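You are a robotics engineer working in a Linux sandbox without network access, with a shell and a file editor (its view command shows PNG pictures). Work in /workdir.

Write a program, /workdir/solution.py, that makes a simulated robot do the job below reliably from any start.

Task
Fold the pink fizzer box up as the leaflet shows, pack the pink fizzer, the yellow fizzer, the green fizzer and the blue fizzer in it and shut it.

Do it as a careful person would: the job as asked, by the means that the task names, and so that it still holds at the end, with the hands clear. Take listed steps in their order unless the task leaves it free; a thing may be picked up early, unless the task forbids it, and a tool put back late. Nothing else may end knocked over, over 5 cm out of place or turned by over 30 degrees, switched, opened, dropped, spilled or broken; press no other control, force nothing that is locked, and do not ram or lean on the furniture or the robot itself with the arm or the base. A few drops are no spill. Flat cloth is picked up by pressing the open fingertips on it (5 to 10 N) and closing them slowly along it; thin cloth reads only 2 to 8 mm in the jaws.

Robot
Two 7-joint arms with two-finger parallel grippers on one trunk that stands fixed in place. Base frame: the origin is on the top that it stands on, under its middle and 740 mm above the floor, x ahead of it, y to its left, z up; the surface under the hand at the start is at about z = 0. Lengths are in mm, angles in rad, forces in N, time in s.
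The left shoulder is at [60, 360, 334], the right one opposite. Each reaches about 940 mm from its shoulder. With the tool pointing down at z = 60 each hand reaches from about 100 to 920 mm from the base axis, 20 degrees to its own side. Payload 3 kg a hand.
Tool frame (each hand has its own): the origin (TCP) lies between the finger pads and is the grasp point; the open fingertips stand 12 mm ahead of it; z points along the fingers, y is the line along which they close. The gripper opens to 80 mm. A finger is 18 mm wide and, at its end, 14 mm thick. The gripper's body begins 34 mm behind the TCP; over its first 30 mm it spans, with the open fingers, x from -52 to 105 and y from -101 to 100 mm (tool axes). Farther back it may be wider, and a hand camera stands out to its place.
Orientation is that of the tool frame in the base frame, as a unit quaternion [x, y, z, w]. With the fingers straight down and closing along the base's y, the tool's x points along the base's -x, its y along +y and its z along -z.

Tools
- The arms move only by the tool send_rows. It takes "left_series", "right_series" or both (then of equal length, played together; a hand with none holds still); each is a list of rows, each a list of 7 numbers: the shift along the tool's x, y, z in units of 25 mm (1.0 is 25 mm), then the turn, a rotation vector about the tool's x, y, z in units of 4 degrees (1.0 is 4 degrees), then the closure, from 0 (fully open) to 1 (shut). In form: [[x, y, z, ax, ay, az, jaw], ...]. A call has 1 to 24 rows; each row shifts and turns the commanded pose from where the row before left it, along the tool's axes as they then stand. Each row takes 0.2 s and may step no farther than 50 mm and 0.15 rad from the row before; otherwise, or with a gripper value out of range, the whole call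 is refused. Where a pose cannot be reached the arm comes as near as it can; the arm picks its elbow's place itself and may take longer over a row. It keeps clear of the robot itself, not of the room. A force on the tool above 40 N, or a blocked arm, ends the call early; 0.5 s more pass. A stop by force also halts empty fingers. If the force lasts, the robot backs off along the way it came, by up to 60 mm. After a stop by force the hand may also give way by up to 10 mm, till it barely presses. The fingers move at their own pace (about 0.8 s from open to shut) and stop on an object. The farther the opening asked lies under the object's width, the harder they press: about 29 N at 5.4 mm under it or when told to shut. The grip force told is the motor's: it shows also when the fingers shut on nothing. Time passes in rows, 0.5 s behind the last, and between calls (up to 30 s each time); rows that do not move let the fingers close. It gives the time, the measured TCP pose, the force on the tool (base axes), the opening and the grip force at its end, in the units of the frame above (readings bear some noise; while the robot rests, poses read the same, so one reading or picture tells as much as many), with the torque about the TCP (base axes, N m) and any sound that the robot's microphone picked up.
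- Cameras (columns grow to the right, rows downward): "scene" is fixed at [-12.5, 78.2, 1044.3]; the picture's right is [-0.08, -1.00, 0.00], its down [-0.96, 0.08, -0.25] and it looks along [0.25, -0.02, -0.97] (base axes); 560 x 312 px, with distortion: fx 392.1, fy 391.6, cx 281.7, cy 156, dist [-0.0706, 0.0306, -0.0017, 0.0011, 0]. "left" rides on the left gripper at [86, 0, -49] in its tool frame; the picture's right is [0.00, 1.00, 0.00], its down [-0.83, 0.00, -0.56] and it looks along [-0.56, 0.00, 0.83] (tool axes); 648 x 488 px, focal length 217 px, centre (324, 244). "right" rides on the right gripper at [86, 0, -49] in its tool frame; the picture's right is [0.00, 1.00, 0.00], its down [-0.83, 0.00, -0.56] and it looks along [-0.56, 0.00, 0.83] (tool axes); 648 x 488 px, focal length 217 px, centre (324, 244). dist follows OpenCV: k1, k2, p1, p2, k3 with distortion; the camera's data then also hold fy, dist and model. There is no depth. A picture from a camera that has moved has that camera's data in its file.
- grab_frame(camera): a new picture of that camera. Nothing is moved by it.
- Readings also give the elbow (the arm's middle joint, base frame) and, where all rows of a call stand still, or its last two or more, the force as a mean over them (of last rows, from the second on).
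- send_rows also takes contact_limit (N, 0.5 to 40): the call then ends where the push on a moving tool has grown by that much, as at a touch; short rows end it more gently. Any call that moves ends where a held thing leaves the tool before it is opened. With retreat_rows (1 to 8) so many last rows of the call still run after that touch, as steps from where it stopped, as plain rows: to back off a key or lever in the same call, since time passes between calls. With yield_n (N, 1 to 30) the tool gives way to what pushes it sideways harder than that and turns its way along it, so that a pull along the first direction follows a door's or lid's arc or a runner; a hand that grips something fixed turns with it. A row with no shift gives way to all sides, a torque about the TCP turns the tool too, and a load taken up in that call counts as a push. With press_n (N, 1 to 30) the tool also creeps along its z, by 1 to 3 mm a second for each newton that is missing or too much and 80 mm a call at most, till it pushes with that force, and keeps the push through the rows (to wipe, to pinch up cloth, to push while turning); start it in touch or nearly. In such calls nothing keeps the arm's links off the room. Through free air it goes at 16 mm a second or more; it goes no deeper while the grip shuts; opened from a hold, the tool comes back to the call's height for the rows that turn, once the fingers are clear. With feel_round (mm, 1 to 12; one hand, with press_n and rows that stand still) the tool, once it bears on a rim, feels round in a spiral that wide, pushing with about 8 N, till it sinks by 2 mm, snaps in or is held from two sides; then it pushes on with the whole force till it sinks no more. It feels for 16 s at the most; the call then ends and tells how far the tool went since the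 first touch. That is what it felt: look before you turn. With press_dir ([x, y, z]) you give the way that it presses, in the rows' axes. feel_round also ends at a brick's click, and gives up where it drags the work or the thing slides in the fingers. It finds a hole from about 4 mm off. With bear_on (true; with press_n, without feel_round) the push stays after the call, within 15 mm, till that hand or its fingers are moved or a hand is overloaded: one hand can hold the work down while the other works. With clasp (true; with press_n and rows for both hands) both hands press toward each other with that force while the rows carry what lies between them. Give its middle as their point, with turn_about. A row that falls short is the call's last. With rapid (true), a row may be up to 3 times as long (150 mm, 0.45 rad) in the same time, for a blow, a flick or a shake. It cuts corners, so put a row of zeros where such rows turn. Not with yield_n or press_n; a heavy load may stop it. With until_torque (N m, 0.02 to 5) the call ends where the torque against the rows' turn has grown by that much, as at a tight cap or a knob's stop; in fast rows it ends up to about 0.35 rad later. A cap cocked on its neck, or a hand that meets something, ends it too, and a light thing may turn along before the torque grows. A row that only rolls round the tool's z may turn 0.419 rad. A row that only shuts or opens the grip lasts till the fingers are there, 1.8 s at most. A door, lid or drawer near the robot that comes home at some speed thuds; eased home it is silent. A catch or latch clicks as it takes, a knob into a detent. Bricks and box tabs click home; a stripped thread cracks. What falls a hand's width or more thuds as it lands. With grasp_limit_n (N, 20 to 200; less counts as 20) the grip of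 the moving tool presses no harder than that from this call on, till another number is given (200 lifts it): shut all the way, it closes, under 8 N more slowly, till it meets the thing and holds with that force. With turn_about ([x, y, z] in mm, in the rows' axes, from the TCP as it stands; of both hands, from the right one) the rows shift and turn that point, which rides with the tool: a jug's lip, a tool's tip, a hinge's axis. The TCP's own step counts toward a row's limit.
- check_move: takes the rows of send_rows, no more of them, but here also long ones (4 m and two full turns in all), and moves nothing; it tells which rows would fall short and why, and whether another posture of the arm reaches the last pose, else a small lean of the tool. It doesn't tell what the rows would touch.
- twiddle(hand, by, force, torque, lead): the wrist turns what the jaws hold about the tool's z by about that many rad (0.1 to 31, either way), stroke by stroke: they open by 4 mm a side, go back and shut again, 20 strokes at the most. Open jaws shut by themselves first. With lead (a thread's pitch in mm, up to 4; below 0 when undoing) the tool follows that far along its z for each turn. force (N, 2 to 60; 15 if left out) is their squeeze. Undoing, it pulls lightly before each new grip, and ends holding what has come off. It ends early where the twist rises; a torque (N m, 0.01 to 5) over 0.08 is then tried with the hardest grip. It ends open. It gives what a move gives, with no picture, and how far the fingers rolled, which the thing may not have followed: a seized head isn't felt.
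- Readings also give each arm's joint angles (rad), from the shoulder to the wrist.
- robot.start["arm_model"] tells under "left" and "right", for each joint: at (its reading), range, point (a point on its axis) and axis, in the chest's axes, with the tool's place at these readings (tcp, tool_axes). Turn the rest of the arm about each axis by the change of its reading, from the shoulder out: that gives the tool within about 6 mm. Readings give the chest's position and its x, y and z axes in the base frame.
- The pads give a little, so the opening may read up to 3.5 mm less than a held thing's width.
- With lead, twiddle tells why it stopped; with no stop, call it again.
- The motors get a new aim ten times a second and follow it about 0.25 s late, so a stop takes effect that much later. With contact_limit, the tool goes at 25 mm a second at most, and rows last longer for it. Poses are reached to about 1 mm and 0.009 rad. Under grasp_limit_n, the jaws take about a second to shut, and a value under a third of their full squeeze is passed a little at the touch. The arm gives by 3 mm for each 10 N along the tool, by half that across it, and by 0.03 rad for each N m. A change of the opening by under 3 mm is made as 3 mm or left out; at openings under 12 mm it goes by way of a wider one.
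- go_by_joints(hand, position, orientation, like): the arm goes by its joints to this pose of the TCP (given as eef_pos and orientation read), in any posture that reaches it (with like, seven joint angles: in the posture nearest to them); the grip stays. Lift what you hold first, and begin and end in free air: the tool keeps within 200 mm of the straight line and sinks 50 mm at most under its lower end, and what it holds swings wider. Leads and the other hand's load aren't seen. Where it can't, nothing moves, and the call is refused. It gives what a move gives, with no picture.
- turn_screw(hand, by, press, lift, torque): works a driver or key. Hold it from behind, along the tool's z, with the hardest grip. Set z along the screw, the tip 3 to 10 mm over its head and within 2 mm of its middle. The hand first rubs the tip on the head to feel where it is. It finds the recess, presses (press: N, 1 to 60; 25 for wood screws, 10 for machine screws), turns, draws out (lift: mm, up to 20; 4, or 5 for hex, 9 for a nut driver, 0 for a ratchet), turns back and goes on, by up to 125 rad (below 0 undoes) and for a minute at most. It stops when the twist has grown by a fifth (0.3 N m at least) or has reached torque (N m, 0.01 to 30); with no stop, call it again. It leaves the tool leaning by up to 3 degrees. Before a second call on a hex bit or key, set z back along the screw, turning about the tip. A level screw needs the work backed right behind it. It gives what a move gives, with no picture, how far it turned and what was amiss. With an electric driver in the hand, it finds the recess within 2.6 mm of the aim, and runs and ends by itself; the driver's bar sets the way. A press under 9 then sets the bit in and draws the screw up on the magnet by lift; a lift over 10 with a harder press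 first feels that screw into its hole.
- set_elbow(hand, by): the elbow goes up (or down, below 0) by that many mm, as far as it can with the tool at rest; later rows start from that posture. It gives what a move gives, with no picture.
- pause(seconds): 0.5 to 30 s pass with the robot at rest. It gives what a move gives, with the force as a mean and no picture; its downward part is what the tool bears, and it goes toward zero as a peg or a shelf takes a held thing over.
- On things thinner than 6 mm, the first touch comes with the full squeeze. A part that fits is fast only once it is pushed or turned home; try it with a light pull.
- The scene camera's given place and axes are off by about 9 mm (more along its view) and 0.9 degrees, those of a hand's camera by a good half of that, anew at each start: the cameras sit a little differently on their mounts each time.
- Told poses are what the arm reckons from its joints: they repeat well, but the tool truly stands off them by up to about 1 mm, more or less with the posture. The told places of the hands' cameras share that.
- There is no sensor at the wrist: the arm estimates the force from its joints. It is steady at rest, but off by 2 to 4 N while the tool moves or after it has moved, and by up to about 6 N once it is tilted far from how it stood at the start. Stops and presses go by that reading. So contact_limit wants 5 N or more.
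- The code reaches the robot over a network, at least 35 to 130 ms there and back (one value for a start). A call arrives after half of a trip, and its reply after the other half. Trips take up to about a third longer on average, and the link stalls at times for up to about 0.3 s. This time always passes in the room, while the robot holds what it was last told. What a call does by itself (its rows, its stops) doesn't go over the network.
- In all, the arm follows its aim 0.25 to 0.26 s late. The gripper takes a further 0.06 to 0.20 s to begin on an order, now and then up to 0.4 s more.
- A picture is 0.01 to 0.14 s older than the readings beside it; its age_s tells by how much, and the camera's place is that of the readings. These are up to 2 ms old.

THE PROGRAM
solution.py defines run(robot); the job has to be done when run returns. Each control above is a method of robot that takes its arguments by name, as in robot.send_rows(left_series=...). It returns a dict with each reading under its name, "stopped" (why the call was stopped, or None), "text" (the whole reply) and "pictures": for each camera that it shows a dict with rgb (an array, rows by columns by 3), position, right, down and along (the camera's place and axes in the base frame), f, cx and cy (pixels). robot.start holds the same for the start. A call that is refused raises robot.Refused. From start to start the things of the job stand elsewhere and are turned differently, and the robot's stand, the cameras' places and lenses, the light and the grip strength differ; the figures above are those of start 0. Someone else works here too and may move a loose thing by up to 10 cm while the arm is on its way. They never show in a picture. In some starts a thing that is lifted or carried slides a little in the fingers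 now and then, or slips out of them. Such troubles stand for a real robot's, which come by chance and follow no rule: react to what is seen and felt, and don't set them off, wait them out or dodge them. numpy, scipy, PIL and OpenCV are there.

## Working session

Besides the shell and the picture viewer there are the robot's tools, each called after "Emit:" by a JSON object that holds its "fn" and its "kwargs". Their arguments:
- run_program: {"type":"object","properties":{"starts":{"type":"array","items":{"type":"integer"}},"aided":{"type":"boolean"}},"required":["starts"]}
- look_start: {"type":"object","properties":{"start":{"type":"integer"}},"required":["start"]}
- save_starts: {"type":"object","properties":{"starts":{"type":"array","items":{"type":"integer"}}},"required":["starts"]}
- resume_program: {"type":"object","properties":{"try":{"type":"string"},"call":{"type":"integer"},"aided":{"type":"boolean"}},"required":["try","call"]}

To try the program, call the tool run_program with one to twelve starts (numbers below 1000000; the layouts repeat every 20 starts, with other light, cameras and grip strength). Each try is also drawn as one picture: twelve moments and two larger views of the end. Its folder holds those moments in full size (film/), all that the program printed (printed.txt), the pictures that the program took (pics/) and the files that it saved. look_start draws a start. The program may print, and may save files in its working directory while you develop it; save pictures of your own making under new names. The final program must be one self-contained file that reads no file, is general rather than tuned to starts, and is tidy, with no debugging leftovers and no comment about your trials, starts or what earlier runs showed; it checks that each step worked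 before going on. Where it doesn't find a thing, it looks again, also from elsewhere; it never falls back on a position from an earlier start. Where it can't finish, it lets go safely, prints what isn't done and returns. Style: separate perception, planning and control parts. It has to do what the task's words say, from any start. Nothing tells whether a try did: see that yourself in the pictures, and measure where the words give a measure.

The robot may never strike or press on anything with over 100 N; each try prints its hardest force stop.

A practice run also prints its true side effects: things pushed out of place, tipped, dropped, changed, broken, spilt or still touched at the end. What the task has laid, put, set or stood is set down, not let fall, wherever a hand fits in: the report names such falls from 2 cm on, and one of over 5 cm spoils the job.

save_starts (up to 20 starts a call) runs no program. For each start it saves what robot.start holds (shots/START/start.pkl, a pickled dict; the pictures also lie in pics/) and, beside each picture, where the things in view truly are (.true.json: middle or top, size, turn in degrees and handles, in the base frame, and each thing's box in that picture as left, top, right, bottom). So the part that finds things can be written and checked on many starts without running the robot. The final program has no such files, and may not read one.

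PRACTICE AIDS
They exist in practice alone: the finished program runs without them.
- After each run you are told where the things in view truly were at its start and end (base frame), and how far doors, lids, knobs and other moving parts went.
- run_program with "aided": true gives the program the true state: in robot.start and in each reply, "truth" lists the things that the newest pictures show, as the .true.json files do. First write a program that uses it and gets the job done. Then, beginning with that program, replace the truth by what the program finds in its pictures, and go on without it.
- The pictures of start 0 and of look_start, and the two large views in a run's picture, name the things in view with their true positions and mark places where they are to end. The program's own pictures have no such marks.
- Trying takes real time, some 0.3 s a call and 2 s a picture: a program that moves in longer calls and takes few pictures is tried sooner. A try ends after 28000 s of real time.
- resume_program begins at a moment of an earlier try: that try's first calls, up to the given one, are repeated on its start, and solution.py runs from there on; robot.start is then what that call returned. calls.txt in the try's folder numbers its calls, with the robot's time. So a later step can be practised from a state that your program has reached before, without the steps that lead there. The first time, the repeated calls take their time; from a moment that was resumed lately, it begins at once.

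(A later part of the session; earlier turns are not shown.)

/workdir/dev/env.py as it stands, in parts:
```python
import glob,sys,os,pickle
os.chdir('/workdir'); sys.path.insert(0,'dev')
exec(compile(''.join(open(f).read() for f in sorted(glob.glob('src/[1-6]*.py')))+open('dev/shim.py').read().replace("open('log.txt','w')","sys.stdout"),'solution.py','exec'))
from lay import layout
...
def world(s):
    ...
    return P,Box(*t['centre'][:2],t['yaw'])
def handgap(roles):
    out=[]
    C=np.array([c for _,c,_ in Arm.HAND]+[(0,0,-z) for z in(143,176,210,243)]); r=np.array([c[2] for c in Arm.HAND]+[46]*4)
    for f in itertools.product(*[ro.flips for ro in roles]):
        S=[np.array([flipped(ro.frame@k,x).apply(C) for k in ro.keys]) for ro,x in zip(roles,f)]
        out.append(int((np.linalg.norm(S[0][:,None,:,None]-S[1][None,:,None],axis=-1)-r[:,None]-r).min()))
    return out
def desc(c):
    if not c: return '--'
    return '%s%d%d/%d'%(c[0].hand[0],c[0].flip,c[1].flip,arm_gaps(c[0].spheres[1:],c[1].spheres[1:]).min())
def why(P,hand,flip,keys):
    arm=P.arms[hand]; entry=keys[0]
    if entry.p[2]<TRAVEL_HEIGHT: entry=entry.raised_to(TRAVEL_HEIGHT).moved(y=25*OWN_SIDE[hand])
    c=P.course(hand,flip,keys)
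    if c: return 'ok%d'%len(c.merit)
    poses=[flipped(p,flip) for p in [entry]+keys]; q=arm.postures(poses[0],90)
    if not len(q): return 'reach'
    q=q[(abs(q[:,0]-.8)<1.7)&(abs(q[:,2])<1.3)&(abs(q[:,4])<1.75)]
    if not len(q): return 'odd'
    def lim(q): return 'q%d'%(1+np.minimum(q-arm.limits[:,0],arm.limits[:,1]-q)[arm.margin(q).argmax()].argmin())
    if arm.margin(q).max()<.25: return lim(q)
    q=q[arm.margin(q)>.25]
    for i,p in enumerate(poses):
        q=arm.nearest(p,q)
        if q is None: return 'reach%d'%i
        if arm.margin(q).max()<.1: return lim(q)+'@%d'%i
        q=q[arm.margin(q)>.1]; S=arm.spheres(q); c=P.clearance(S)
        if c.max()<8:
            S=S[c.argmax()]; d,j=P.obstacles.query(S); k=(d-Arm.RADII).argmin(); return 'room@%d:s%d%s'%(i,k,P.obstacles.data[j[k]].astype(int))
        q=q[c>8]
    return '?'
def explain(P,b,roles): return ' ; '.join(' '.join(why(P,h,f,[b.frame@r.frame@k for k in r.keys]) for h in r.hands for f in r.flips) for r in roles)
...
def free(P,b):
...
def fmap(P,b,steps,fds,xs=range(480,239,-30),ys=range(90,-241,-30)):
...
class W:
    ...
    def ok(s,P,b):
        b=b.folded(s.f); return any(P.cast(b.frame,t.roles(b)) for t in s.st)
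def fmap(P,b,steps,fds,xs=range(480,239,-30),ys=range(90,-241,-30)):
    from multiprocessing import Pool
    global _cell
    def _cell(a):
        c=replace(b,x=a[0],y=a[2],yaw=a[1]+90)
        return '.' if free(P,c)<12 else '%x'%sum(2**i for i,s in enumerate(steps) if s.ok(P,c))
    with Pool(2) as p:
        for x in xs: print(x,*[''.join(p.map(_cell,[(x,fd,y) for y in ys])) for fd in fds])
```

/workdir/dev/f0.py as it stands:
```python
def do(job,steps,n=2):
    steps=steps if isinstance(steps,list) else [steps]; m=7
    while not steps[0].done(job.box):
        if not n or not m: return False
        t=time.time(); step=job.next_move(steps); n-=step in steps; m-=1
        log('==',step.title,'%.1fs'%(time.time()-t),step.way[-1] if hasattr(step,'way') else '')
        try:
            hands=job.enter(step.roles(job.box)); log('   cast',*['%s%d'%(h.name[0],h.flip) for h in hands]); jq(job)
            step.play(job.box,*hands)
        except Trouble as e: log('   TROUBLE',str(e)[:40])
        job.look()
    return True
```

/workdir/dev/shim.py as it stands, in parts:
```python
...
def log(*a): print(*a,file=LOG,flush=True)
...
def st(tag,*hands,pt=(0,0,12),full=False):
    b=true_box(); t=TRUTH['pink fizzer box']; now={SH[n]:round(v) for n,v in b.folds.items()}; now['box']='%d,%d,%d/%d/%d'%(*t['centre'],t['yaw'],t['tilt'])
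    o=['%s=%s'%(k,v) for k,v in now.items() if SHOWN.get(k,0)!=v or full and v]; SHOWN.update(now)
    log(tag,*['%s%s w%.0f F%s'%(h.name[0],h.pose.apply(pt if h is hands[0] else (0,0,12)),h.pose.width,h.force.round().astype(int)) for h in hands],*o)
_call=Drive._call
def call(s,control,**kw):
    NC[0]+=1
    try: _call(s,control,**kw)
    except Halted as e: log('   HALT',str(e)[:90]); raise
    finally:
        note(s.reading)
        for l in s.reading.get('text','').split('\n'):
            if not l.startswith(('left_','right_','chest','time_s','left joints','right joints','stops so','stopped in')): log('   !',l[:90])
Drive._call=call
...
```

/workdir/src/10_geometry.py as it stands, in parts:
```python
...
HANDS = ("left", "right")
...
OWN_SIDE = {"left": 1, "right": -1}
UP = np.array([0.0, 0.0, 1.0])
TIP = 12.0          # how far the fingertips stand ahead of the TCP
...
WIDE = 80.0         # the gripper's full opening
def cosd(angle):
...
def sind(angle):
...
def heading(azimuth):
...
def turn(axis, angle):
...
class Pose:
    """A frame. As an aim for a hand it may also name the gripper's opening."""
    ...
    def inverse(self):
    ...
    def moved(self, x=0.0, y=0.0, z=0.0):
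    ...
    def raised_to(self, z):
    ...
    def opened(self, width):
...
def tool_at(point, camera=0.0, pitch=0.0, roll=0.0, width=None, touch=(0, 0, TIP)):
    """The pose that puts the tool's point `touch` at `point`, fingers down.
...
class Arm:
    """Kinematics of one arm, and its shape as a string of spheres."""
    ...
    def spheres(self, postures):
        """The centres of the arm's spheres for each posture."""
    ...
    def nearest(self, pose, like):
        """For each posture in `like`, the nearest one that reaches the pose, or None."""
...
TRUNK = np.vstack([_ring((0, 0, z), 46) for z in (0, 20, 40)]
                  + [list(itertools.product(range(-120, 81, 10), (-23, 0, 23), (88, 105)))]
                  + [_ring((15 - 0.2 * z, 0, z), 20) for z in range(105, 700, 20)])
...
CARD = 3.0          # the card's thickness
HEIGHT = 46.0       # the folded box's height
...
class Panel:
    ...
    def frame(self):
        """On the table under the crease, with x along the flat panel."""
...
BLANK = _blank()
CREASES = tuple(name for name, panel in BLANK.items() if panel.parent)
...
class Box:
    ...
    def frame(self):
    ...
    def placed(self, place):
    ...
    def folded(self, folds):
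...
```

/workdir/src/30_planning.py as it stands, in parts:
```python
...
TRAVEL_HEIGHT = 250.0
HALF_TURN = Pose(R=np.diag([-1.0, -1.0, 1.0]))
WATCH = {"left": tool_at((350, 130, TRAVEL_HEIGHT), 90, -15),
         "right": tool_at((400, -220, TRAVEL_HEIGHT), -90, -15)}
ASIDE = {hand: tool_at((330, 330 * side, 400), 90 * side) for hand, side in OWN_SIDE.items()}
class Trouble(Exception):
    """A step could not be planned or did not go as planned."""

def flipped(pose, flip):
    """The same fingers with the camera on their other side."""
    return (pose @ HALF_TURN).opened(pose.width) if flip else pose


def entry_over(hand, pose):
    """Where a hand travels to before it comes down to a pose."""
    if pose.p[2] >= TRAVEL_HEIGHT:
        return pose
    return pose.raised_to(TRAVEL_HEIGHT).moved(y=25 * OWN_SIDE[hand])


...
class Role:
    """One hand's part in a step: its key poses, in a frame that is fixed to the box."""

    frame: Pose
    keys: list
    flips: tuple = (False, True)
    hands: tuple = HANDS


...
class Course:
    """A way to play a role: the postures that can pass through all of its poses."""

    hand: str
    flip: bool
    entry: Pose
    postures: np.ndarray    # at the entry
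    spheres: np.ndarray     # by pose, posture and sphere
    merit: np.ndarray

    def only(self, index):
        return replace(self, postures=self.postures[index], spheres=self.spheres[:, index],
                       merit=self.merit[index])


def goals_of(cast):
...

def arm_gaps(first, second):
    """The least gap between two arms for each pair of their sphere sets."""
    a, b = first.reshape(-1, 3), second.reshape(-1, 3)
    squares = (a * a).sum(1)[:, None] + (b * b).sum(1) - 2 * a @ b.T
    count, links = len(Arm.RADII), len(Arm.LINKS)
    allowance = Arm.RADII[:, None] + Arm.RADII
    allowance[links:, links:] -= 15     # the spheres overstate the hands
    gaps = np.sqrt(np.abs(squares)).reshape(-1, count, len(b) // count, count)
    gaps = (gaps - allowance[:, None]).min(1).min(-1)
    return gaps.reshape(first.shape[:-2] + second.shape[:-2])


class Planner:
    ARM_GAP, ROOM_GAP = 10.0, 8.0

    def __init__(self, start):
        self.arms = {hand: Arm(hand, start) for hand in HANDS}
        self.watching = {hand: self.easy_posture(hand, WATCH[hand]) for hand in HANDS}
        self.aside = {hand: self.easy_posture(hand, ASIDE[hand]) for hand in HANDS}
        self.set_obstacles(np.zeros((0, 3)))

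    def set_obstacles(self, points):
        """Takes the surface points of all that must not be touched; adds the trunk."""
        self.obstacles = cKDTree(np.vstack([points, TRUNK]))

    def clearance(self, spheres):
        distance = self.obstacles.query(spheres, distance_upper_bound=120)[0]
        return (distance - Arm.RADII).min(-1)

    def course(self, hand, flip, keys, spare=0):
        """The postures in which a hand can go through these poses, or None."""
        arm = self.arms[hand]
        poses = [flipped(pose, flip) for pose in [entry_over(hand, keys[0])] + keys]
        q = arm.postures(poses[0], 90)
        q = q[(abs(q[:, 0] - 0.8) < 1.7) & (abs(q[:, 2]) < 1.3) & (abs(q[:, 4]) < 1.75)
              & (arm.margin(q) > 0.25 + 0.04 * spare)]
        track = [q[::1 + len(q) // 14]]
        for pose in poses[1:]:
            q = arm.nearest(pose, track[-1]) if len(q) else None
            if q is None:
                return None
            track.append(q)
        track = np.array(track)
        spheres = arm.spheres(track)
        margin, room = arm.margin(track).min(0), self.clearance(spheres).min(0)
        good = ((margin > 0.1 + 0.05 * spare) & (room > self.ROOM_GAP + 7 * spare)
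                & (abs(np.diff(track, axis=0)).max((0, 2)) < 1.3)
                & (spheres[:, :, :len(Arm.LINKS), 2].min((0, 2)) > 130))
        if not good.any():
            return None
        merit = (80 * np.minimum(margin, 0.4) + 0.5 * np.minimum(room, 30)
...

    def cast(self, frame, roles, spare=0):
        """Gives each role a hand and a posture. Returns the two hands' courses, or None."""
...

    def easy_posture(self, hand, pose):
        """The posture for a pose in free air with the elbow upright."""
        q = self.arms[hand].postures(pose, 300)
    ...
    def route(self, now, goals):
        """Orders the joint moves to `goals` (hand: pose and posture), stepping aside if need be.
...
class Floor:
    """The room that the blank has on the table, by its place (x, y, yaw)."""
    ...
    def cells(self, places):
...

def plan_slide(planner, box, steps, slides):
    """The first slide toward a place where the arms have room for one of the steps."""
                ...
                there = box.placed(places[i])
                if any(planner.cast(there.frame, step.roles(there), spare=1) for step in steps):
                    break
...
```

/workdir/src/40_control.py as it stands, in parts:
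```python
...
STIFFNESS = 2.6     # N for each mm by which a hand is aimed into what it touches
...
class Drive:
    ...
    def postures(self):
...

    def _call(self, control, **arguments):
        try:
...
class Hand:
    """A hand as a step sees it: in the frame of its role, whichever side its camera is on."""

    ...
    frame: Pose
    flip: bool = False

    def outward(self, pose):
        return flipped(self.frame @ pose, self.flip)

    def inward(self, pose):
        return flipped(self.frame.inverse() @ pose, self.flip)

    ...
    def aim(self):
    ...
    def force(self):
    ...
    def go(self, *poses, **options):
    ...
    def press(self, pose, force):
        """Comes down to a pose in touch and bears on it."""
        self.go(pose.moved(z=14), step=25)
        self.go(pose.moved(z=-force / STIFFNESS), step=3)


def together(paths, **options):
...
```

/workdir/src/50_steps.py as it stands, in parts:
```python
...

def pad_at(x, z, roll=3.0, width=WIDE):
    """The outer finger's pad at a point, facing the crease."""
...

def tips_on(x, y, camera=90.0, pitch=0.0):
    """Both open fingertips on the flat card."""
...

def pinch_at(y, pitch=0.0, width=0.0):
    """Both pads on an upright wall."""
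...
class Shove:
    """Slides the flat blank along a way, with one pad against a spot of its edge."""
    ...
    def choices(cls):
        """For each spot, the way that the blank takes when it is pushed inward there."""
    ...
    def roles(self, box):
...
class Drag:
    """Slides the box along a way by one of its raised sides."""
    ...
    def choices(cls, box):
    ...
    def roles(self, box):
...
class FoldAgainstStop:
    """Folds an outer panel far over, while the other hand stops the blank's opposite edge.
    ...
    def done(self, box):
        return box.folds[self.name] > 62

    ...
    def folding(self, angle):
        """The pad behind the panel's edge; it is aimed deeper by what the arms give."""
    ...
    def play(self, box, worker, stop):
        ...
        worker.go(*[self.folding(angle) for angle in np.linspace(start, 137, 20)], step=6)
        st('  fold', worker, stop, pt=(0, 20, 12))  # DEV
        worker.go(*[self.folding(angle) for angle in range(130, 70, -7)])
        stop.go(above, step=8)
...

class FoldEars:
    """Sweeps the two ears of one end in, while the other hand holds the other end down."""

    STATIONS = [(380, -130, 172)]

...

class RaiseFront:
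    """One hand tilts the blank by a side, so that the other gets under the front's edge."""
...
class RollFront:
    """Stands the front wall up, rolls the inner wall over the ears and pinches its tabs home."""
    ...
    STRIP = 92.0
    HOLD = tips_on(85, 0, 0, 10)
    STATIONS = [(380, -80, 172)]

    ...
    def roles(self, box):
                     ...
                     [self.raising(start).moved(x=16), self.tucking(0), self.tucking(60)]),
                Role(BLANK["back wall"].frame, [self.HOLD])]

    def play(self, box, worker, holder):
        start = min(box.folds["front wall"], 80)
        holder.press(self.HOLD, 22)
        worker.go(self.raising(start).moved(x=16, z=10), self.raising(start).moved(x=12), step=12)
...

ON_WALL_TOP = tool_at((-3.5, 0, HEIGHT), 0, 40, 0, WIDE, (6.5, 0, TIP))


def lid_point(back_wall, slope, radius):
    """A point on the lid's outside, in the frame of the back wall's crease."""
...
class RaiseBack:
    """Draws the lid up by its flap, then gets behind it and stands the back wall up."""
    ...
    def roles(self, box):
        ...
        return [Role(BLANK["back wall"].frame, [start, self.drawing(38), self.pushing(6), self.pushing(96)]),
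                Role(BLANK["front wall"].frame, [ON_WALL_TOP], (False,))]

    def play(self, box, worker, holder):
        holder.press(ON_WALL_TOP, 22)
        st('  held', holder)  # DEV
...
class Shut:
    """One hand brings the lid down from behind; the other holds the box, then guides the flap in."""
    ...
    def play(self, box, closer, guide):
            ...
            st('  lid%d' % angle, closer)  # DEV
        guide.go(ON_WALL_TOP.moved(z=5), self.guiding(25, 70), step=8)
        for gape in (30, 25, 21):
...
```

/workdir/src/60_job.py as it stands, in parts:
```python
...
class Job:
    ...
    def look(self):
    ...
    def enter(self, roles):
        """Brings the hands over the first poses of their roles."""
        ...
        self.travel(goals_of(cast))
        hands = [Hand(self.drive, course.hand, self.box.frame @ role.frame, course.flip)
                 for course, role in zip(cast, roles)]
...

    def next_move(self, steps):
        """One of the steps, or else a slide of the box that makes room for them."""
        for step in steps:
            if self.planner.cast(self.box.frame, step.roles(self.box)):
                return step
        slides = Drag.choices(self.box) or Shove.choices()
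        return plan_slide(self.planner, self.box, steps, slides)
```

View /workdir/runs/058_start13/film.png

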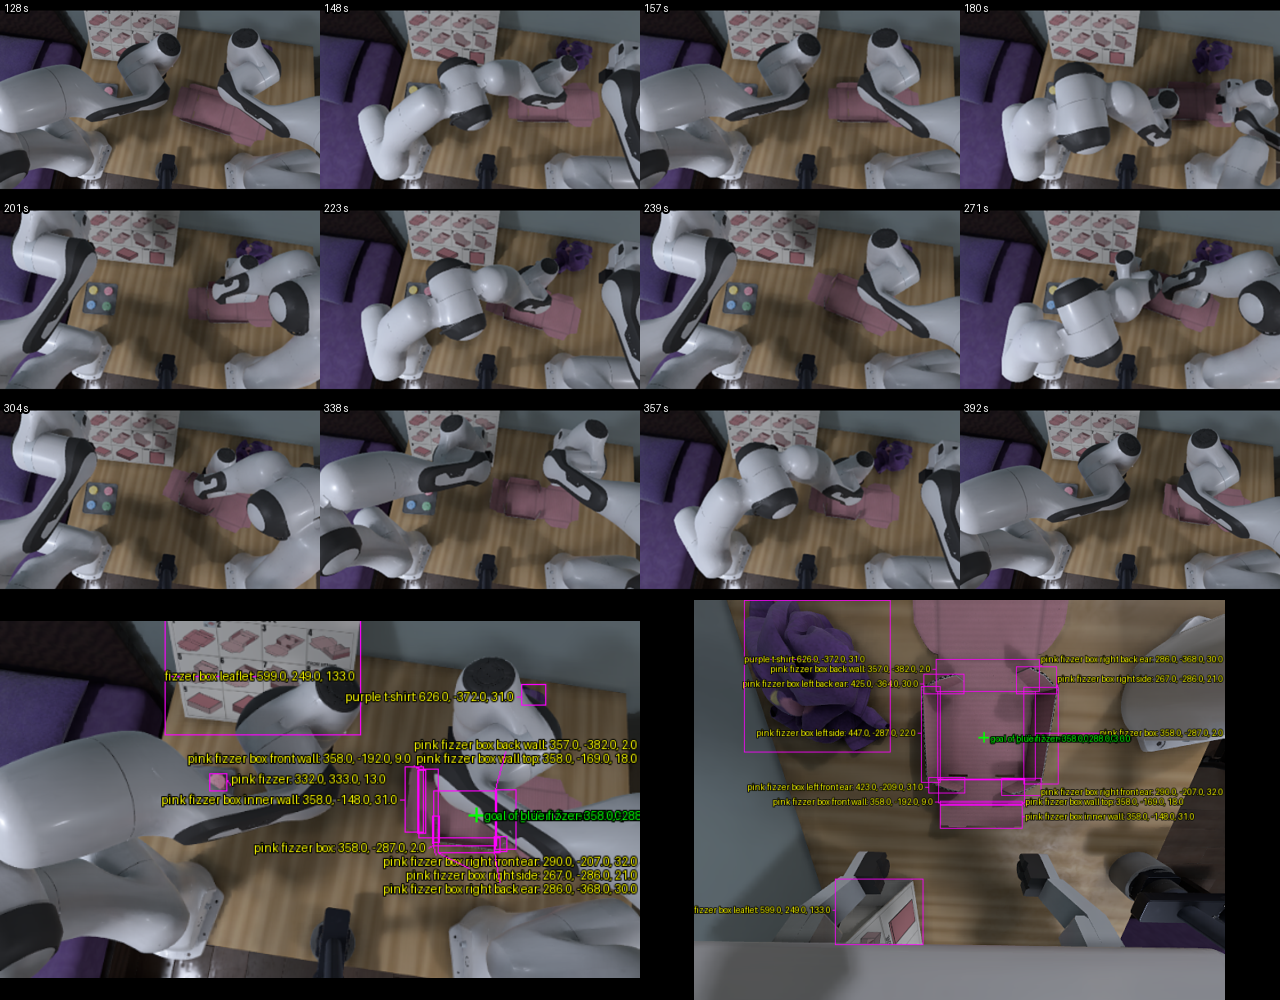

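```bash
cd /workdir && python3 - <<'E'
s=open('dev/env.py').read()
s=s.replace("""        return '.' if free(P,c)<12 else '%x'%sum(2**i for i,s in enumerate(steps) if s.ok(P,c))""","""        return '.' if FL.room[FL.cells(c.place)]<15 else '%x'%sum(2**i for i,s in enumerate(steps) if s.ok(P,c))""").replace("    global _cell\n","    global _cell\n    FL=Floor(P.obstacles.data,b)\n")
s+='''def gaps(P,b,roles):
    O=[[c for h in r.hands for f in r.flips if (c:=P.course(h,f,[b.frame@r.frame@k for k in r.keys]))] for r in roles]
    return ' '.join('%s%d%d:%d'%(a.hand[0],a.flip,c.flip,np.minimum(arm_gaps(a.spheres[0],c.spheres[0]),arm_gaps(a.spheres[1:],c.spheres[1:]).min((0,2))).max()) for a,c in itertools.product(*O) if a.hand!=c.hand and (a.entry.p[1]-c.entry.p[1])*OWN_SIDE[a.hand]>-90)
'''
open('dev/env.py','w').write(s)
E
cat > dev/t.py <<'E'
from env import *
P,b=world(13)
b=b.folded({'left side':68,'right side':68})
for pl in[(340,-40,180),(330,-100,190),(320,-150,190)]:
  print(pl)
  for s,f in[(FoldEars('front'),{}),(FoldEars('back'),{}),(RollFront(),{'front wall':25})]:
    c=b.placed(pl).folded(f); print(' ',desc(P.cast(c.frame,s.roles(c))),explain(P,c,s.roles(c)),'|',gaps(P,c,s.roles(c)))
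print(P.arms['left'].limits.T)
E
python3 dev/t.py
```

```text
(340, -40, 180)
  -- room@1:s22[542  80  92] room@1:s28[542  80  92] q7 room@1:s22[542  80  92] ; ok5 ok7 q4 q4 | 
  r00/96 ok2 ok7 ok4 q4@3 ; ok3 ok3 ok1 ok9 | r00:139 r01:90
  -- q4 q4 ok6 ok6 ; ok5 ok7 q4 q4 | 
(330, -100, 190)
  -- room@1:s22[538  51  79] q7 odd room@1:s22[538  51  79] ; ok7 ok7 q4 q4 | 
  -- ok4 ok5 ? ? ; ok6 ok5 q7 ok8 | 
  -- q4 q4 ok5 ok5 ; ok7 ok6 q4 q4 | 
(320, -150, 190)
  -- ok7 odd odd ok5 ; ok6 ok11 q4 q4 | 
  -- ok5 ok9 q4@3 q4@3 ; ok8 ok11 room@1:s6[-46 -12 385] ok5 | 
  -- q4 q4 ok7 ok7 ; ok7 ok13 q4 q4 | 
[[-2.9 -1.7 -2.9  0.1 -2.9 -0.6 -3.6]
 [ 2.9  1.7  2.9  3.   2.9  3.1  2.1]]
```

```bash
cd /workdir && python3 - <<'E'
import re
s=open('src/30_planning.py').read()
s=s.replace('HALF_TURN = Pose(R=np.diag([-1.0, -1.0, 1.0]))\n','')
a=s.index('def flipped('); b=s.index('def entry_over')
s=s[:a]+'''def manners(spins=(0, 180), leans=(0,)):
    """Ways of holding the hand, turned and leant about its fingertips, that do the same work."""
    return [Pose((0, 0, TIP - 6.5 * abs(sind(lean))), turn(UP, spin) @ turn((0, 1, 0), lean))
            @ Pose((0, 0, -TIP)) for spin in spins for lean in leans]


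def held(pose, manner):
    return (pose @ manner).opened(pose.width)


'''+s[b:]
s=s.replace("    flips: tuple = (False, True)\n","    manners: list = field(default_factory=manners)\n").replace("    flip: bool\n","    manner: Pose\n")
a=s.index('def arm_gaps('); b=s.index('class Planner')
s=s[:a]+'''def arm_gaps(first, second, snug=False):
    """The least gap between two arms for each pair of their sphere sets.

    With `snug`, the two hands themselves only have to stay out of each other.
    """
    a, b = first.reshape(-1, 3), second.reshape(-1, 3)
    squares = (a * a).sum(1)[:, None] + (b * b).sum(1) - 2 * a @ b.T
    count, links = len(Arm.RADII), len(Arm.LINKS)
    gaps = np.sqrt(np.abs(squares)).reshape(-1, count, len(b) // count, count)
    gaps -= (Arm.RADII[:, None] + Arm.RADII)[:, None]
    hands = gaps[:, links:, :, links:]
    hands += 100 * (hands > -7) if snug else 10
    return gaps.min(1).min(-1).reshape(first.shape[:-2] + second.shape[:-2])


'''+s[b:]
a=s.index('    def course('); b=s.index('    def easy_posture')
s=s[:a]+'''    def course(self, hand, manner, keys, spare=0):
        """The postures in which a hand can go through these poses, or None."""
        arm = self.arms[hand]
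        poses = [held(pose, manner) for pose in [entry_over(hand, keys[0])] + keys]
        q = arm.postures(poses[0], 90)
        q = q[(abs(q[:, 0] - 0.8) < 1.7) & (abs(q[:, 2]) < 1.3) & (abs(q[:, 4]) < 1.75)
              & (arm.margin(q) > 0.22 + 0.02 * spare)]
        track = [q[::1 + len(q) // 8]]
        for pose in poses[1:]:
            q = arm.nearest(pose, track[-1]) if len(q) else None
            if q is None:
                return None
            track.append(q)
        track = np.array(track)
        spheres = arm.spheres(track).astype(np.float32)
        margin, room = arm.margin(track).min(0), self.clearance(spheres).min(0)
        good = ((margin > 0.12 + 0.04 * spare) & (room > 8 + 6 * spare)
                & (abs(np.diff(track, axis=0)).max((0, 2)) < 1.3)
                & (spheres[:, :, :len(Arm.LINKS), 2].min((0, 2)) > 130))
        if not good.any():
            return None
        merit = (100 * np.minimum(margin, 0.4) + 0.6 * np.minimum(room, 40)
                 - 8 * abs(track[..., [2, 4]]).max(0).sum(1))
        return Course(hand, manner, poses[0], track[0], spheres, merit).only(good)

    def cast(self, frame, roles, spare=0):
        """Gives each role a hand and a posture. Returns the two hands' courses, or None.

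        The higher `spare`, the more room has to be left to spare.
        """
        options = []
        for role in roles:
            keys = [frame @ role.frame @ key for key in role.keys]
            courses = [self.course(hand, manner, keys, spare)
                       for hand in role.hands for manner in role.manners]
            options.append([course for course in courses if course])
            if not options[-1]:
                return None
        if len(roles) == 1:
            options.append(self.idle)
        casts = []
        for a, b in itertools.product(*options):
            if a.hand != b.hand and (a.entry.p[1] - b.entry.p[1]) * OWN_SIDE[a.hand] > -90:
                gaps = np.minimum(arm_gaps(a.spheres[0], b.spheres[0], True),
                                  arm_gaps(a.spheres[1:], b.spheres[1:], True).min((0, 2)))
                merit = np.minimum(gaps, 70) + a.merit[:, None] + b.merit
                merit[gaps < 10 + 8 * spare] = -np.inf
                i, j = np.unravel_index(merit.argmax(), merit.shape)
                if np.isfinite(merit[i, j]):
                    casts.append((merit[i, j], (a.only(i), b.only(j))))
        for _, cast in sorted(casts, key=lambda entry: -entry[0])[:4]:
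            if self.route(self.watching, goals_of(cast))[1] > 3:
                return cast
        return None

'''+s[b:]
s=s.replace("    ARM_GAP, ROOM_GAP = 10.0, 8.0\n\n","")
s=s.replace('''        self.obstacles = cKDTree(np.vstack([points, TRUNK]))
''','''        self.obstacles = cKDTree(np.vstack([points, TRUNK]))
        idle = [self.course(hand, Pose(), [pose[hand]]) for hand in HANDS for pose in (WATCH, ASIDE)]
        self.idle = [course for course in idle if course]
''')
s=s.replace("step.roles(there), spare=1)","step.roles(there), spare)").replace("steps, slides):","steps, slides, spare):")
open('src/30_planning.py','w').write(s)

s=open('src/40_control.py').read()
s=s.replace("whichever side its camera is on","whatever the manner in which it is held").replace("    flip: bool = False\n","    manner: Pose\n")
s=s.replace("flipped(self.frame @ pose, self.flip)","held(self.frame @ pose, self.manner)").replace("flipped(self.frame.inverse() @ pose, self.flip)","held(self.frame.inverse() @ pose, self.manner.inverse())")
s=s.replace('''        self.go(pose.moved(z=-force / STIFFNESS), step=3)
''','''        idle = self.force[2]
        self.go(pose.moved(z=-0.6 * force / STIFFNESS), step=3)
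        missing = force - (self.force[2] - idle)
        if missing > 0.85 * force:
            raise Trouble("the hand found nothing to bear on")
        self.go(self.aim.moved(z=-missing / STIFFNESS), step=2)
''')
open('src/40_control.py','w').write(s)

s=open('src/50_steps.py').read()
a=s.index('def tips_on'); b=s.index('def pinch_at')
s=s[:a]+'''ON_LID = Role(BLANK["lid"].frame, [tool_at((82, 0, CARD), width=WIDE)],
              manners((0, 90, 180, 270), (-18, 18)))
ON_INNER_WALL = Role(BLANK["inner wall"].frame, [tool_at((27, 0, CARD), width=WIDE)],
                     manners(leans=(-18, 18)))
ON_WALL_TOP = Role(BLANK["front wall"].frame,
                   [tool_at((-3.5, 0, HEIGHT), 0, 40, 0, WIDE, (6.5, 0, TIP))], manners([0]))


'''+s[b:]
s=s.replace("ON_WALL_TOP = tool_at((-3.5, 0, HEIGHT), 0, 40, 0, WIDE, (6.5, 0, TIP))\n\n\n","")
s=s.replace('Role(BLANK["front wall"].frame, [ON_WALL_TOP], (False,))','ON_WALL_TOP').replace("press(ON_WALL_TOP,","press(*ON_WALL_TOP.keys,").replace("ON_WALL_TOP.moved(z=5)","ON_WALL_TOP.keys[0].moved(z=5)")
s=s.replace('    HOLD = tips_on(85, 0, 0, 10)\n','').replace('Role(BLANK["back wall"].frame, [self.HOLD])','ON_LID').replace("press(self.HOLD,","press(*ON_LID.keys,")
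a=s.index('class FoldEars'); b=s.index('class RaiseFront')
s=s[:a]+'''class FoldEar:
    """Sweeps an ear in with shut fingers, while the other hand holds the far end down."""

    STATIONS = [(350, -130, 180)]

    def __init__(self, name):
        self.name, self.title = name, f"turning the {name} in"
        self.hold = ON_LID if "front" in name else ON_INNER_WALL

    def done(self, box):
        return box.folds[self.name] > 48

    def sweep(self, box):
        ear, poses = BLANK[self.name], []
        for angle in range(-16, 132, 7):
            side = box.folds[ear.parent] + np.interp(angle, (0, 20, 60, 135), (0, 6, 4, -5))
            root = np.array([81.5 + 38 * cosd(side), 70.7, 20])
            point = root + 38 * heading(90 + angle) + 15 * heading(angle)
            poses.append(tool_at(point * (*np.sign(ear.crease), 1), width=0))
        return poses

    def roles(self, box):
        sweep = self.sweep(box)
        return [Role(Pose(), [sweep[0], sweep[-1]], manners((0, 90, 180, 270))), self.hold]

    def play(self, box, worker, holder):
        holder.press(*self.hold.keys, 22)
        sweep = self.sweep(box)
        worker.go(sweep[0].raised_to(75), *sweep, step=25)
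        st('  ear', worker, holder)  # DEV
        worker.go(*sweep[:9:-2])


'''+s[b:]
open('src/50_steps.py','w').write(s)
s=open('src/60_job.py').read()
s=s.replace("course.flip","course.manner")
a=s.index("    def next_move")
s=s[:a]+'''    def next_move(self, steps):
        """One of the steps, or else a slide of the box that makes room for them."""
        for spare in (1, 0):
            for step in steps:
                if self.planner.cast(self.box.frame, step.roles(self.box), spare):
                    return step
            with suppress(Trouble):
                slides = Drag.choices(self.box) or Shove.choices()
                return plan_slide(self.planner, self.box, steps, slides, spare + 1)
        raise Trouble("no place was found where the arms have room")


'''
open('src/60_job.py','w').write(s)
s=open('dev/env.py').read()
a=s.index('def handgap'); b=s.index('def why')
s=s[:a]+'''def desc(c):
    if not c: return '--'
    return '%s%s,%s/%d'%(c[0].hand[0],mn(c[0].manner),mn(c[1].manner),arm_gaps(c[0].spheres[1:],c[1].spheres[1:],True).min())
'''+s[b:]
s=s.replace("flipped(p,flip)","held(p,flip)").replace("r.flips","r.manners").replace("'%s%d%d:%d'%(a.hand[0],a.flip,c.flip,","'%s%s,%s:%d'%(a.hand[0],mn(a.manner),mn(c.manner),")
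s=s.replace("any(P.cast(b.frame,t.roles(b)) for","any(P.cast(b.frame,t.roles(b),SP[0]) for")+"SP=[2]\n"
s=s.replace("import glob,sys,os,pickle","import glob,sys,os,pickle\nos.environ['OPENBLAS_NUM_THREADS']='1'")
open('dev/env.py','w').write(s)
s=open('dev/shim.py').read()
s+='''def mn(m):
    y=m.R[:,1]; return 'abcd'[round(np.degrees(np.arctan2(-y[0],y[1]))/90)%4]+('' if m.R[2,2]>.99 else '+-'[int(m.R[2,0]>0)])
'''
s=s.replace("log('   !',l[:90])","log('   !',l.replace(' out of reach, approached as far as the arm can','')[:130])")
open('dev/shim.py','w').write(s)
s=open('dev/f0.py').read().replace("'%s%d'%(h.name[0],h.flip)","h.name[0]+mn(h.manner)"); open('dev/f0.py','w').write(s)
E
cat > dev/t.py <<'E'
from env import *
P,b=world(int(sys.argv[1]))
F=FoldAgainstStop; R,L='right side','left side'
fds=[55,70,85,100,115,130,160]; print(fds); xs=range(420,269,-30)
fmap(P,b,[W(F(R,L)),W(F(L,R)),W(F(R,L),{L:70}),W(F(L,R),{R:70})],fds,xs=xs); print()
b=b.folded({L:68,R:68})
fmap(P,b,[W(FoldEar(e)) for e in CREASES if 'ear' in e],fds,xs=xs); print()
c=b.folded({'left side':88,'right side':88,'front wall':90,'wall top':90,'inner wall':90,'left front ear':90,'right front ear':90,'left back ear':60,'right back ear':60})
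fmap(P,c,[W([RaiseFront('left'),RaiseFront('right')]),W(RollFront(),{'front wall':25}),W(RaiseBack()),W(Shut(),{'back wall':43,'lid':8})],fds,xs=xs)
R,L='right lid wing','left lid wing'; print()
fmap(P,c,[W([F(R,L),F(L,R)]),W(F(R,L),{L:70}),W(F(L,R),{R:70}),W(F('lid flap','front wall'))],fds,xs=xs); print()
E
time python3 dev/t.py 13
```

```text
[55, 70, 85, 100, 115, 130, 160]
420 .......aa0.. ........a... ............ ............ ............ ............ ............
390 .......faa0. .......aaaa0 .......aa... ............ ............ ............ ............
360 ......f..... ......8dbaaa .00890aaa8aa .00002...... ..00........ ....0....... .....0......
330 ....55...... 02021dd..... 0000108aa3ba 0000002aaaa2 00000....... ..000....... ....000.....
300 00005....... 220115...... 800000ddf7bb 00000003baaa 00000222.... .40000...... ....000.....
270 .000........ .000........ 000000...... 000000011bb2 000000222200 .0500000.... ....0000....

420 .......0888d ........dd5. ............ ............ ............ ............ .....7......
390 .......88888 .......ddddd ......99d..5 .2299....... ...7........ ............ .....7......
360 ......8..... ..a88888888d aaa8899ddddd 2a8899...... 666d........ ..77d....... ....77......
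330 .aa888...... aa88888..... a88889dddddd 46cccddddddc 4444c....... .475d....... ....37f.....
300 88880....... cc8888...... 4ec88888888d 44ccccdddddd 44cccccd.... .08cc4...... ....334.....
270 .880........ .488........ 44c888...... 444ccccc8885 004ccccccdd9 .8880ccc.... ....1111....

420 ....00000000 ....00000000 ............ ............ ............ ............ ....01......
390 ...000000001 000000000000 666622222..2 0000d....... ..00........ ...0........ ....21......
360 0000000..... 223330000013 000022222232 00000c...... 0000........ .0000....... ....00......
330 001110...... 2222000..... 011111133333 000000811333 00000....... .0000....... ....000.....
300 22110....... 000000...... 000001111002 000000000133 00000000.... 000000...... ....000.....
270 .000........ 0111........ 000000...... 000000000002 000000000002 00000000.... ....0000....

420 ....67221111 ....55555511 ............ ............ ............ ............ ....00......
390 ...333333110 777755551110 dd5555000..8 00888....... ..02........ ...5........ ....00......
360 0003301..... 337532000010 551555110000 311180...... 0000........ .0000....... ....88......
330 000000...... 0373331..... 555555100000 511110000888 00000....... .0003....... ....888.....
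300 00000....... 003333...... 737151000000 515110000008 00000000.... 000000...... ....888.....
270 .000........ 0011........ 333111...... 115510000000 000000008888 00000008.... ....005d....

real	1m35.418s
user	2m43.221s
sys	0m0.361s
```

```bash
cd /workdir && python3 - <<'E'
s=open('src/50_steps.py').read()
s=s.replace('''    def __init__(self, name):
        self.name, self.title = name, f"turning the {name} in"
        self.hold = ON_LID if "front" in name else ON_INNER_WALL
''','''    def __init__(self, name, hold):
        self.name, self.hold, self.title = name, hold, f"turning the {name} in"
''').replace("[(350, -130, 180)]","[(335, -170, 180)]").replace("[(380, -130, 172)]","[(335, -170, 180)]").replace("[(380, -80, 172)]","[(340, -170, 180)]")
open('src/50_steps.py','w').write(s)
E
cat > dev/f1.py <<'E'
def stages():
    F=FoldAgainstStop
    return [[F('right side','left side'),F('left side','right side')],[FoldEar(e,h) for e in CREASES if 'ear' in e for h in(ON_INNER_WALL,ON_LID)['front' in e:]],[RaiseFront('left'),RaiseFront('right')],[RollFront()],
      [F('right lid wing','left lid wing'),F('left lid wing','right lid wing')],[F('lid flap','front wall')],[RaiseBack()],[Shut()]]
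def run(robot):
    job=Job(robot); job.look()
    for s in stages()[:UPTO]:
        if not do(job,s,len(s)): break
UPTO=4
E
python3 - <<'E'
s=open('/workdir/dev/f0.py').read()
s=s.replace("steps=steps if isinstance(steps,list) else [steps]; m=7\n    while not steps[0].done(job.box):","m=10\n    while steps:=[s for s in steps if not s.done(job.box)]:")
open('/workdir/dev/f0.py','w').write(s)
E
sh dev/mk f1
```

```text
(no output)
```

Emit:
{"fn": "resume_program", "kwargs": {"try": "058_start13", "call": 198, "aided": true}}

```text
start 13: the program ran to its end; ended at 374 s after 20 calls; force stops 1, the hardest at 50 N; side effects: none; picture: runs/059_start13/film.png
truly, at the start (base frame, mm): pink fizzer box middle [327.0, -59.0, 2.0], turned 171.0 degrees; pink fizzer middle [332.0, 333.0, 13.0], turned 94.0 degrees; pink fizzer box inside top [327.0, -61.0, 3.0], turned 171.0 degrees; yellow fizzer middle [327.0, 409.0, 13.0], turned 94.0 degrees; green fizzer middle [256.0, 328.0, 13.0], turned 94.0 degrees; blue fizzer middle [251.0, 404.0, 13.0], turned 94.0 degrees; fizzer box leaflet middle [599.0, 249.0, 133.0], turned -88.0 degrees; pink fizzer box left front ear middle [443.0, 22.0, 2.0], turned to -0.0 degrees (shut 90.0, open 0.0); pink fizzer box left side middle [429.0, -75.0, 2.0], turned to 0.0 degrees (shut 90.0, open 0.0); pink fizzer box inner wall middle [349.0, 84.0, 2.0], turned to 0.0 degrees (shut 90.0, open 0.0); pink fizzer box wall top middle [345.0, 60.0, 2.0], turned to -0.0 degrees (shut 90.0, open 0.0); pink fizzer box front wall middle [341.0, 35.0, 2.0], turned to -0.0 degrees (shut 90.0, open 0.0); fizzer tray middle [292.0, 368.0, 6.0], turned 94.0 degrees; pink fizzer box left back ear middle [414.0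, -169.0, 2.0], turned to 0.0 degrees (shut 90.0, open 0.0); pink fizzer box right front ear middle [240.0, 53.0, 2.0], turned to -0.0 degrees (shut 90.0, open 0.0); pink fizzer box back wall middle [312.0, -154.0, 2.0], turned to -0.0 degrees (shut 90.0, open 0.0)
truly, at the end (base frame, mm): pink fizzer box middle [362.0, -188.0, 2.0], turned 180.0 degrees; pink fizzer middle [332.0, 333.0, 13.0], turned 94.0 degrees; pink fizzer box inside top [362.0, -190.0, 3.0], turned 180.0 degrees; green fizzer middle [256.0, 328.0, 13.0], turned 94.0 degrees; pink fizzer box left back ear middle [429.0, -265.0, 30.0], turned to 74.7 degrees (shut 90.0, open 0.0); pink fizzer box inner wall middle [362.0, -85.0, 64.0], turned to 1.5 degrees (shut 90.0, open 0.0); pink fizzer box left side middle [451.0, -188.0, 22.0], turned to 67.9 degrees (shut 90.0, open 0.0); pink fizzer box left front ear middle [427.0, -110.0, 31.0], turned to 74.7 degrees (shut 90.0, open 0.0); pink fizzer box wall top middle [362.0, -88.0, 40.0], turned to 25.9 degrees (shut 90.0, open 0.0); pink fizzer box right back ear middle [293.0, -269.0, 30.0], turned to 64.1 degrees (shut 90.0, open 0.0); pink fizzer box front wall middle [362.0, -101.0, 19.0], turned to 54.8 degrees (shut 90.0, open 0.0); pink fizzer box back wall middle [362.0, -284.0, 2.0], turned to 0.0 degrees (shut 90.0, open 0.0); pink fizzer box right side middle [272.0, -188.0, 22.0], turned to 68.4 degrees (shut 90.0, open 0.0); pink fizzer box right front ear middle [297.0, -109.0, 31.0], turned to 73.1 degrees (shut 90.0, open 0.0); pink fizzer box lid middle [361.0, -374.0, 2.0], turned to -0.1 degrees (shut 90.0, open 0.0); pink fizzer box left lid wing middle [455.0, -377.0, 2.0], turned to 0.3 degrees (shut 90.0, open 0.0)
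truly, parts that move: pink fizzer box left front ear turns from 90 (shut) to 0 (open) degrees: -0 at the start, -0.3 to 146.1 on the way, 74.7 at the end; pink fizzer box left side turns from 90 (shut) to 0 (open) degrees: 0 at the start, 0 to 90 on the way, 67.9 at the end; pink fizzer box inner wall turns from 90 (shut) to 0 (open) degrees: 0 at the start, 0 to 13.6 on the way, 1.5 at the end; pink fizzer box wall top turns from 90 (shut) to 0 (open) degrees: -0 at the start, -0.1 to 50.9 on the way, 25.9 at the end; pink fizzer box front wall turns from 90 (shut) to 0 (open) degrees: -0 at the start, -1.5 to 99.1 on the way, 54.8 at the end; pink fizzer box left back ear turns from 90 (shut) to 0 (open) degrees: 0 at the start, -0.5 to 146.6 on the way, 74.7 at the end; pink fizzer box right front ear turns from 90 (shut) to 0 (open) degrees: -0 at the start, -0.1 to 125.2 on the way, 73.1 at the end; pink fizzer box back wall turns from 90 (shut) to 0 (open) degrees: -0 at the start, -1.3 to 1.1 on the way, 0 at the end
```

```bash
cd /workdir && sh dev/lg
```

```text
look t=343 n=3 fw=26 wt=13 iw=1 Rs=65 RFe=72 RBe=64 Ls=68 LFe=74 LBe=75 box=359,-125,2/180/0
== rolling the front wall over 0.1s 
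   cast la rb+
   gap 176 l m0.41 room inf r m0.22 room inf
  raised l[18.7  0.3 69.9] w44 F[2 1 0] r[81.6  0.2  3.5] w80 F[ 1 -9 19] fw=89 wt=22 iw=6 bw=1 RFe=95 LFe=95 box=359,-125,3/180/1
  tip45 l[ 5.9 -0.2 61.5] w44 F[1 2 3] fw=97 wt=26 iw=8 bw=0 Rs=64 RFe=110 Ls=65 LFe=109 box=359,-125,2/180/0
  tip75 l[-3.2 -0.6 46.8] w45 F[-1  3 11] fw=99 wt=45 iw=14 Rs=69 RFe=125 Ls=69 LFe=125
   HALT stopped in row 9 (left hand): the force on the tool passed its limit at 50 N (the readings
   TROUBLE stopped in row 9 (left hand): the force 
look t=373 n=20 fw=55 wt=26 iw=2 Rs=68 RFe=73 RBe=64 Ls=68 LFe=75 LBe=75 box=362,-188,2/180/0
```

```bash
cd /workdir && cat > dev/f2.py <<'E'
def run(robot):
    job=Job(robot); job.look(); s=FoldAgainstStop('left side','right side'); box=job.box
    worker,stop=job.enter(s.roles(box))
    above, place = s.roles(box)[1].keys
    together({worker: [s.folding(68).moved(x=22,z=30),s.folding(68).moved(x=22)], stop: [above,above]}, step=20)
    stop.go(place.moved(x=12, z=1.5), place.moved(z=1), step=3)
    for dwell,extra in((0,0),(0,0),(3,0),(15,0),(0,8),(0,16)):
        worker.go(*[s.folding(a) for a in np.linspace(70,137,10)],s.folding(137).moved(x=-extra*.5,z=-extra*.85),step=6)
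        st('max d%d e%d'%(dwell,extra),worker,pt=(0,20,12))
        if dwell: job.drive._call(robot.pause,seconds=dwell); st('  held',worker,pt=(0,20,12))
        worker.go(*[s.folding(a).moved(x=10) for a in range(130,60,-10)]); st('  rest')
        job.drive._call(robot.pause,seconds=3); st('  later')
E
sh dev/mk f2
```

```text
(no output)
```

Emit:
{"fn": "resume_program", "kwargs": {"try": "056_start13", "call": 72, "aided": true}}

```text
start 13: the program crashed; ended at 207 s after 25 calls; force stops 1, the hardest at 41 N; side effects: fizzer box right side is still touched; fizzer box left side is still touched; picture: runs/060_start13/film.png
truly, at the start (base frame, mm): pink fizzer box middle [327.0, -59.0, 2.0], turned 171.0 degrees; pink fizzer middle [332.0, 333.0, 13.0], turned 94.0 degrees; pink fizzer box inside top [327.0, -61.0, 3.0], turned 171.0 degrees; yellow fizzer middle [327.0, 409.0, 13.0], turned 94.0 degrees; green fizzer middle [256.0, 328.0, 13.0], turned 94.0 degrees; blue fizzer middle [251.0, 404.0, 13.0], turned 94.0 degrees; fizzer box leaflet middle [599.0, 249.0, 133.0], turned -88.0 degrees; pink fizzer box left front ear middle [443.0, 22.0, 2.0], turned to -0.0 degrees (shut 90.0, open 0.0); pink fizzer box left side middle [429.0, -75.0, 2.0], turned to 0.0 degrees (shut 90.0, open 0.0); pink fizzer box inner wall middle [349.0, 84.0, 2.0], turned to 0.0 degrees (shut 90.0, open 0.0); pink fizzer box wall top middle [345.0, 60.0, 2.0], turned to -0.0 degrees (shut 90.0, open 0.0); pink fizzer box front wall middle [341.0, 35.0, 2.0], turned to -0.0 degrees (shut 90.0, open 0.0); fizzer tray middle [292.0, 368.0, 6.0], turned 94.0 degrees; pink fizzer box left back ear middle [414.0, -169.0, 2.0], turned to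 0.0 degrees (shut 90.0, open 0.0); pink fizzer box right front ear middle [240.0, 53.0, 2.0], turned to -0.0 degrees (shut 90.0, open 0.0); pink fizzer box back wall middle [312.0, -154.0, 2.0], turned to -0.0 degrees (shut 90.0, open 0.0)
truly, at the end (base frame, mm): pink fizzer box middle [308.0, -173.0, 2.0], turned 170.0 degrees; pink fizzer middle [332.0, 333.0, 13.0], turned 94.0 degrees; pink fizzer box inside top [308.0, -174.0, 3.0], turned 170.0 degrees; yellow fizzer middle [327.0, 409.0, 13.0], turned 94.0 degrees; green fizzer middle [256.0, 328.0, 13.0], turned 94.0 degrees; blue fizzer middle [251.0, 404.0, 13.0], turned 94.0 degrees; pink fizzer box right side middle [224.0, -158.0, 23.0], turned to 78.5 degrees (shut 90.0, open 0.0); pink fizzer box left side middle [372.0, -184.0, 15.0], turned to 139.9 degrees (shut 90.0, open 0.0); pink fizzer box right front ear middle [241.0, -62.0, 23.0], turned to -0.1 degrees (shut 90.0, open 0.0); pink fizzer box right back ear middle [207.0, -252.0, 22.0], turned to -0.1 degrees (shut 90.0, open 0.0); pink fizzer box left front ear middle [392.0, -88.0, 18.0], turned to -7.9 degrees (shut 90.0, open 0.0); pink fizzer box left back ear middle [358.0, -278.0, 18.0], turned to -8.2 degrees (shut 90.0, open 0.0); pink fizzer box front wall middle [325.0, -78.0, 2.0], turned to 0.0 degrees (shut 90.0, open 0.0); pink fizzer box back wall middle [292.0, -267.0, 2.0], turned to 0.0 degrees (shut 90.0, open 0.0); pink fizzer box wall top middle [329.0, -54.0, 2.0], turned to -0.0 degrees (shut 90.0, open 0.0); pink fizzer box inner wall middle [334.0, -30.0, 2.0], turned to -0.0 degrees (shut 90.0, open 0.0)
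truly, parts that move: pink fizzer box left front ear turns from 90 (shut) to 0 (open) degrees: -0 at the start, -7.9 to -0 on the way, -7.9 at the end; pink fizzer box left side turns from 90 (shut) to 0 (open) degrees: 0 at the start, 0 to 141.4 on the way, 139.9 at the end; pink fizzer box inner wall turns from 90 (shut) to 0 (open) degrees: 0 at the start, 0 to 0 on the way, -0 at the end; pink fizzer box wall top turns from 90 (shut) to 0 (open) degrees: -0 at the start, -0 to -0 on the way, -0 at the end; pink fizzer box front wall turns from 90 (shut) to 0 (open) degrees: -0 at the start, -0 to 0.2 on the way, 0 at the end; pink fizzer box left back ear turns from 90 (shut) to 0 (open) degrees: 0 at the start, -8.2 to 0 on the way, -8.2 at the end; pink fizzer box right front ear turns from 90 (shut) to 0 (open) degrees: -0 at the start, -0.1 to -0 on the way, -0.1 at the end; pink fizzer box back wall turns from 90 (shut) to 0 (open) degrees: -0 at the start, -0 to 0.1 on the way, 0 at the end
Traceback (most recent call last):
  File "solution.py", line 1253, in run
    worker.go(*[s.folding(a) for a in np.linspace(70,137,10)],s.folding(137).moved(x=-extra*.5,z=-extra*.85),step=6)
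    ~~~~~~~~~^^^^^^^^^^^^^^^^^^^^^^^^^^^^^^^^^^^^^^^^^^^^^^^^^^^^^^^^^^^^^^^^^^^^^^^^^^^^^^^^^^^^^^^^^^^^^^^^^^^^^^^
  File "solution.py", line 667, in go
    together({self: poses}, **options)
    ~~~~~~~~^^^^^^^^^^^^^^^^^^^^^^^^^^
  File "solution.py", line 685, in together
    drive.move({hand.name: [hand.outward(pose) for pose in poses]
    ~~~~~~~~~~^^^^^^^^^^^^^^^^^^^^^^^^^^^^^^^^^^^^^^^^^^^^^^^^^^^
  File "solution.py", line 614, in move
    self._call(self.robot.send_rows, **options,
    ~~~~~~~~~~^^^^^^^^^^^^^^^^^^^^^^^^^^^^^^^^^
  File "solution.py", line 1211, in call
    try: _call(s,control,**kw)
         ~~~~~^^^^^^^^^^^^^^^^
  File "solution.py", line 636, in _call
    raise Halted(reason)
<run_path>.Halted: stopped in row 14 (right hand): the force on the tool passed its limit at 41 N (the readings are from after the stop); the commanded pose is now the measured one
```

```bash
cd /workdir && sh dev/lg
```

```text
look t=128 n=2 Rs=68 Ls=68 box=311,-169,2/170/0
max d0 e0 r[-29.4  -0.   27.6] w40 F[3 2 6] Rs=79 Ls=138 LFe=-3 LBe=-3 box=309,-170,2/170/0
  rest Rs=73 Ls=73 LFe=-1 LBe=-1 box=315,-171,2/170/0
  later
max d0 e0 r[-29.6  -0.3  27.4] w40 F[ 2 -1  5] Rs=79 Ls=138 LFe=-3 LBe=-3 box=309,-171,2/170/0
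  rest Rs=73 Ls=76 LFe=-1 LBe=-1 box=315,-172,2/170/0
  later Ls=75
max d3 e0 r[-29.4  -0.   27.7] w40 F[5 0 3] Rs=79 Ls=138 LFe=-3 LBe=-3 box=309,-171,2/170/0
  held r[-29.8   0.   27.3] w40 F[4 0 2] LFe=-6 LBe=-6
  rest Rs=72 Ls=81 LFe=-1 LBe=-1 box=315,-172,2/170/0
  later
max d15 e0 r[-29.2   0.1  27.7] w40 F[ 2 -2  5] Rs=79 Ls=138 LFe=-3 LBe=-3 box=309,-172,2/170/0
  held r[-29.6   0.1  27.3] w40 F[ 2 -1  4] Ls=139 LFe=-6 LBe=-6
  rest Rs=73 Ls=83 LFe=-1 LBe=-1 box=315,-173,2/170/0
  later Rs=72
max d0 e8 r[-30.8   0.4  25.8] w40 F[ 5 -3 19] Rs=79 Ls=141 LFe=-7 LBe=-7 box=309,-173,2/170/0
  rest Rs=73 Ls=83 LFe=0 LBe=0 box=315,-174,2/170/0
  later Rs=72
   HALT stopped in row 14 (right hand): the force on the tool passed its limit at 41 N (the readin
```

```bash
cd /workdir && python3 - <<'E'
s=open('src/40_control.py').read()
s=s.replace('''    def _call(self''','''    def wait(self, seconds):
        self._call(self.robot.pause, seconds=seconds)

    def _call(self''')
open('src/40_control.py','w').write(s)
s=open('src/50_steps.py').read()
s=s.replace("return box.folds[self.name] > 62","return box.folds[self.name] > 74")
s=s.replace('''        st('  fold', worker, stop, pt=(0, 20, 12))  # DEV
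''','''        worker.drive.wait(SETTING_TIME)
        st('  fold', worker, stop, pt=(0, 20, 12))  # DEV
''')
s=s.replace('''def pad_at(''','''SETTING_TIME = 9.0      # s; a fold that is held this long springs back less


def pad_at(''',1)
open('src/50_steps.py','w').write(s)
s=open('dev/shim.py').read()
s=s.replace("if SHOWN.get(k,0)!=v or full and v]; SHOWN.update(now)","if (SHOWN.get(k)!=v if k=='box' else abs(SHOWN.get(k,0)-v)>1)]; SHOWN.update({k:now[k] for k in now if '%s=%s'%(k,now[k]) in o})")
open('dev/shim.py','w').write(s)
E
sh dev/mk f1
```

```text
(no output)
```

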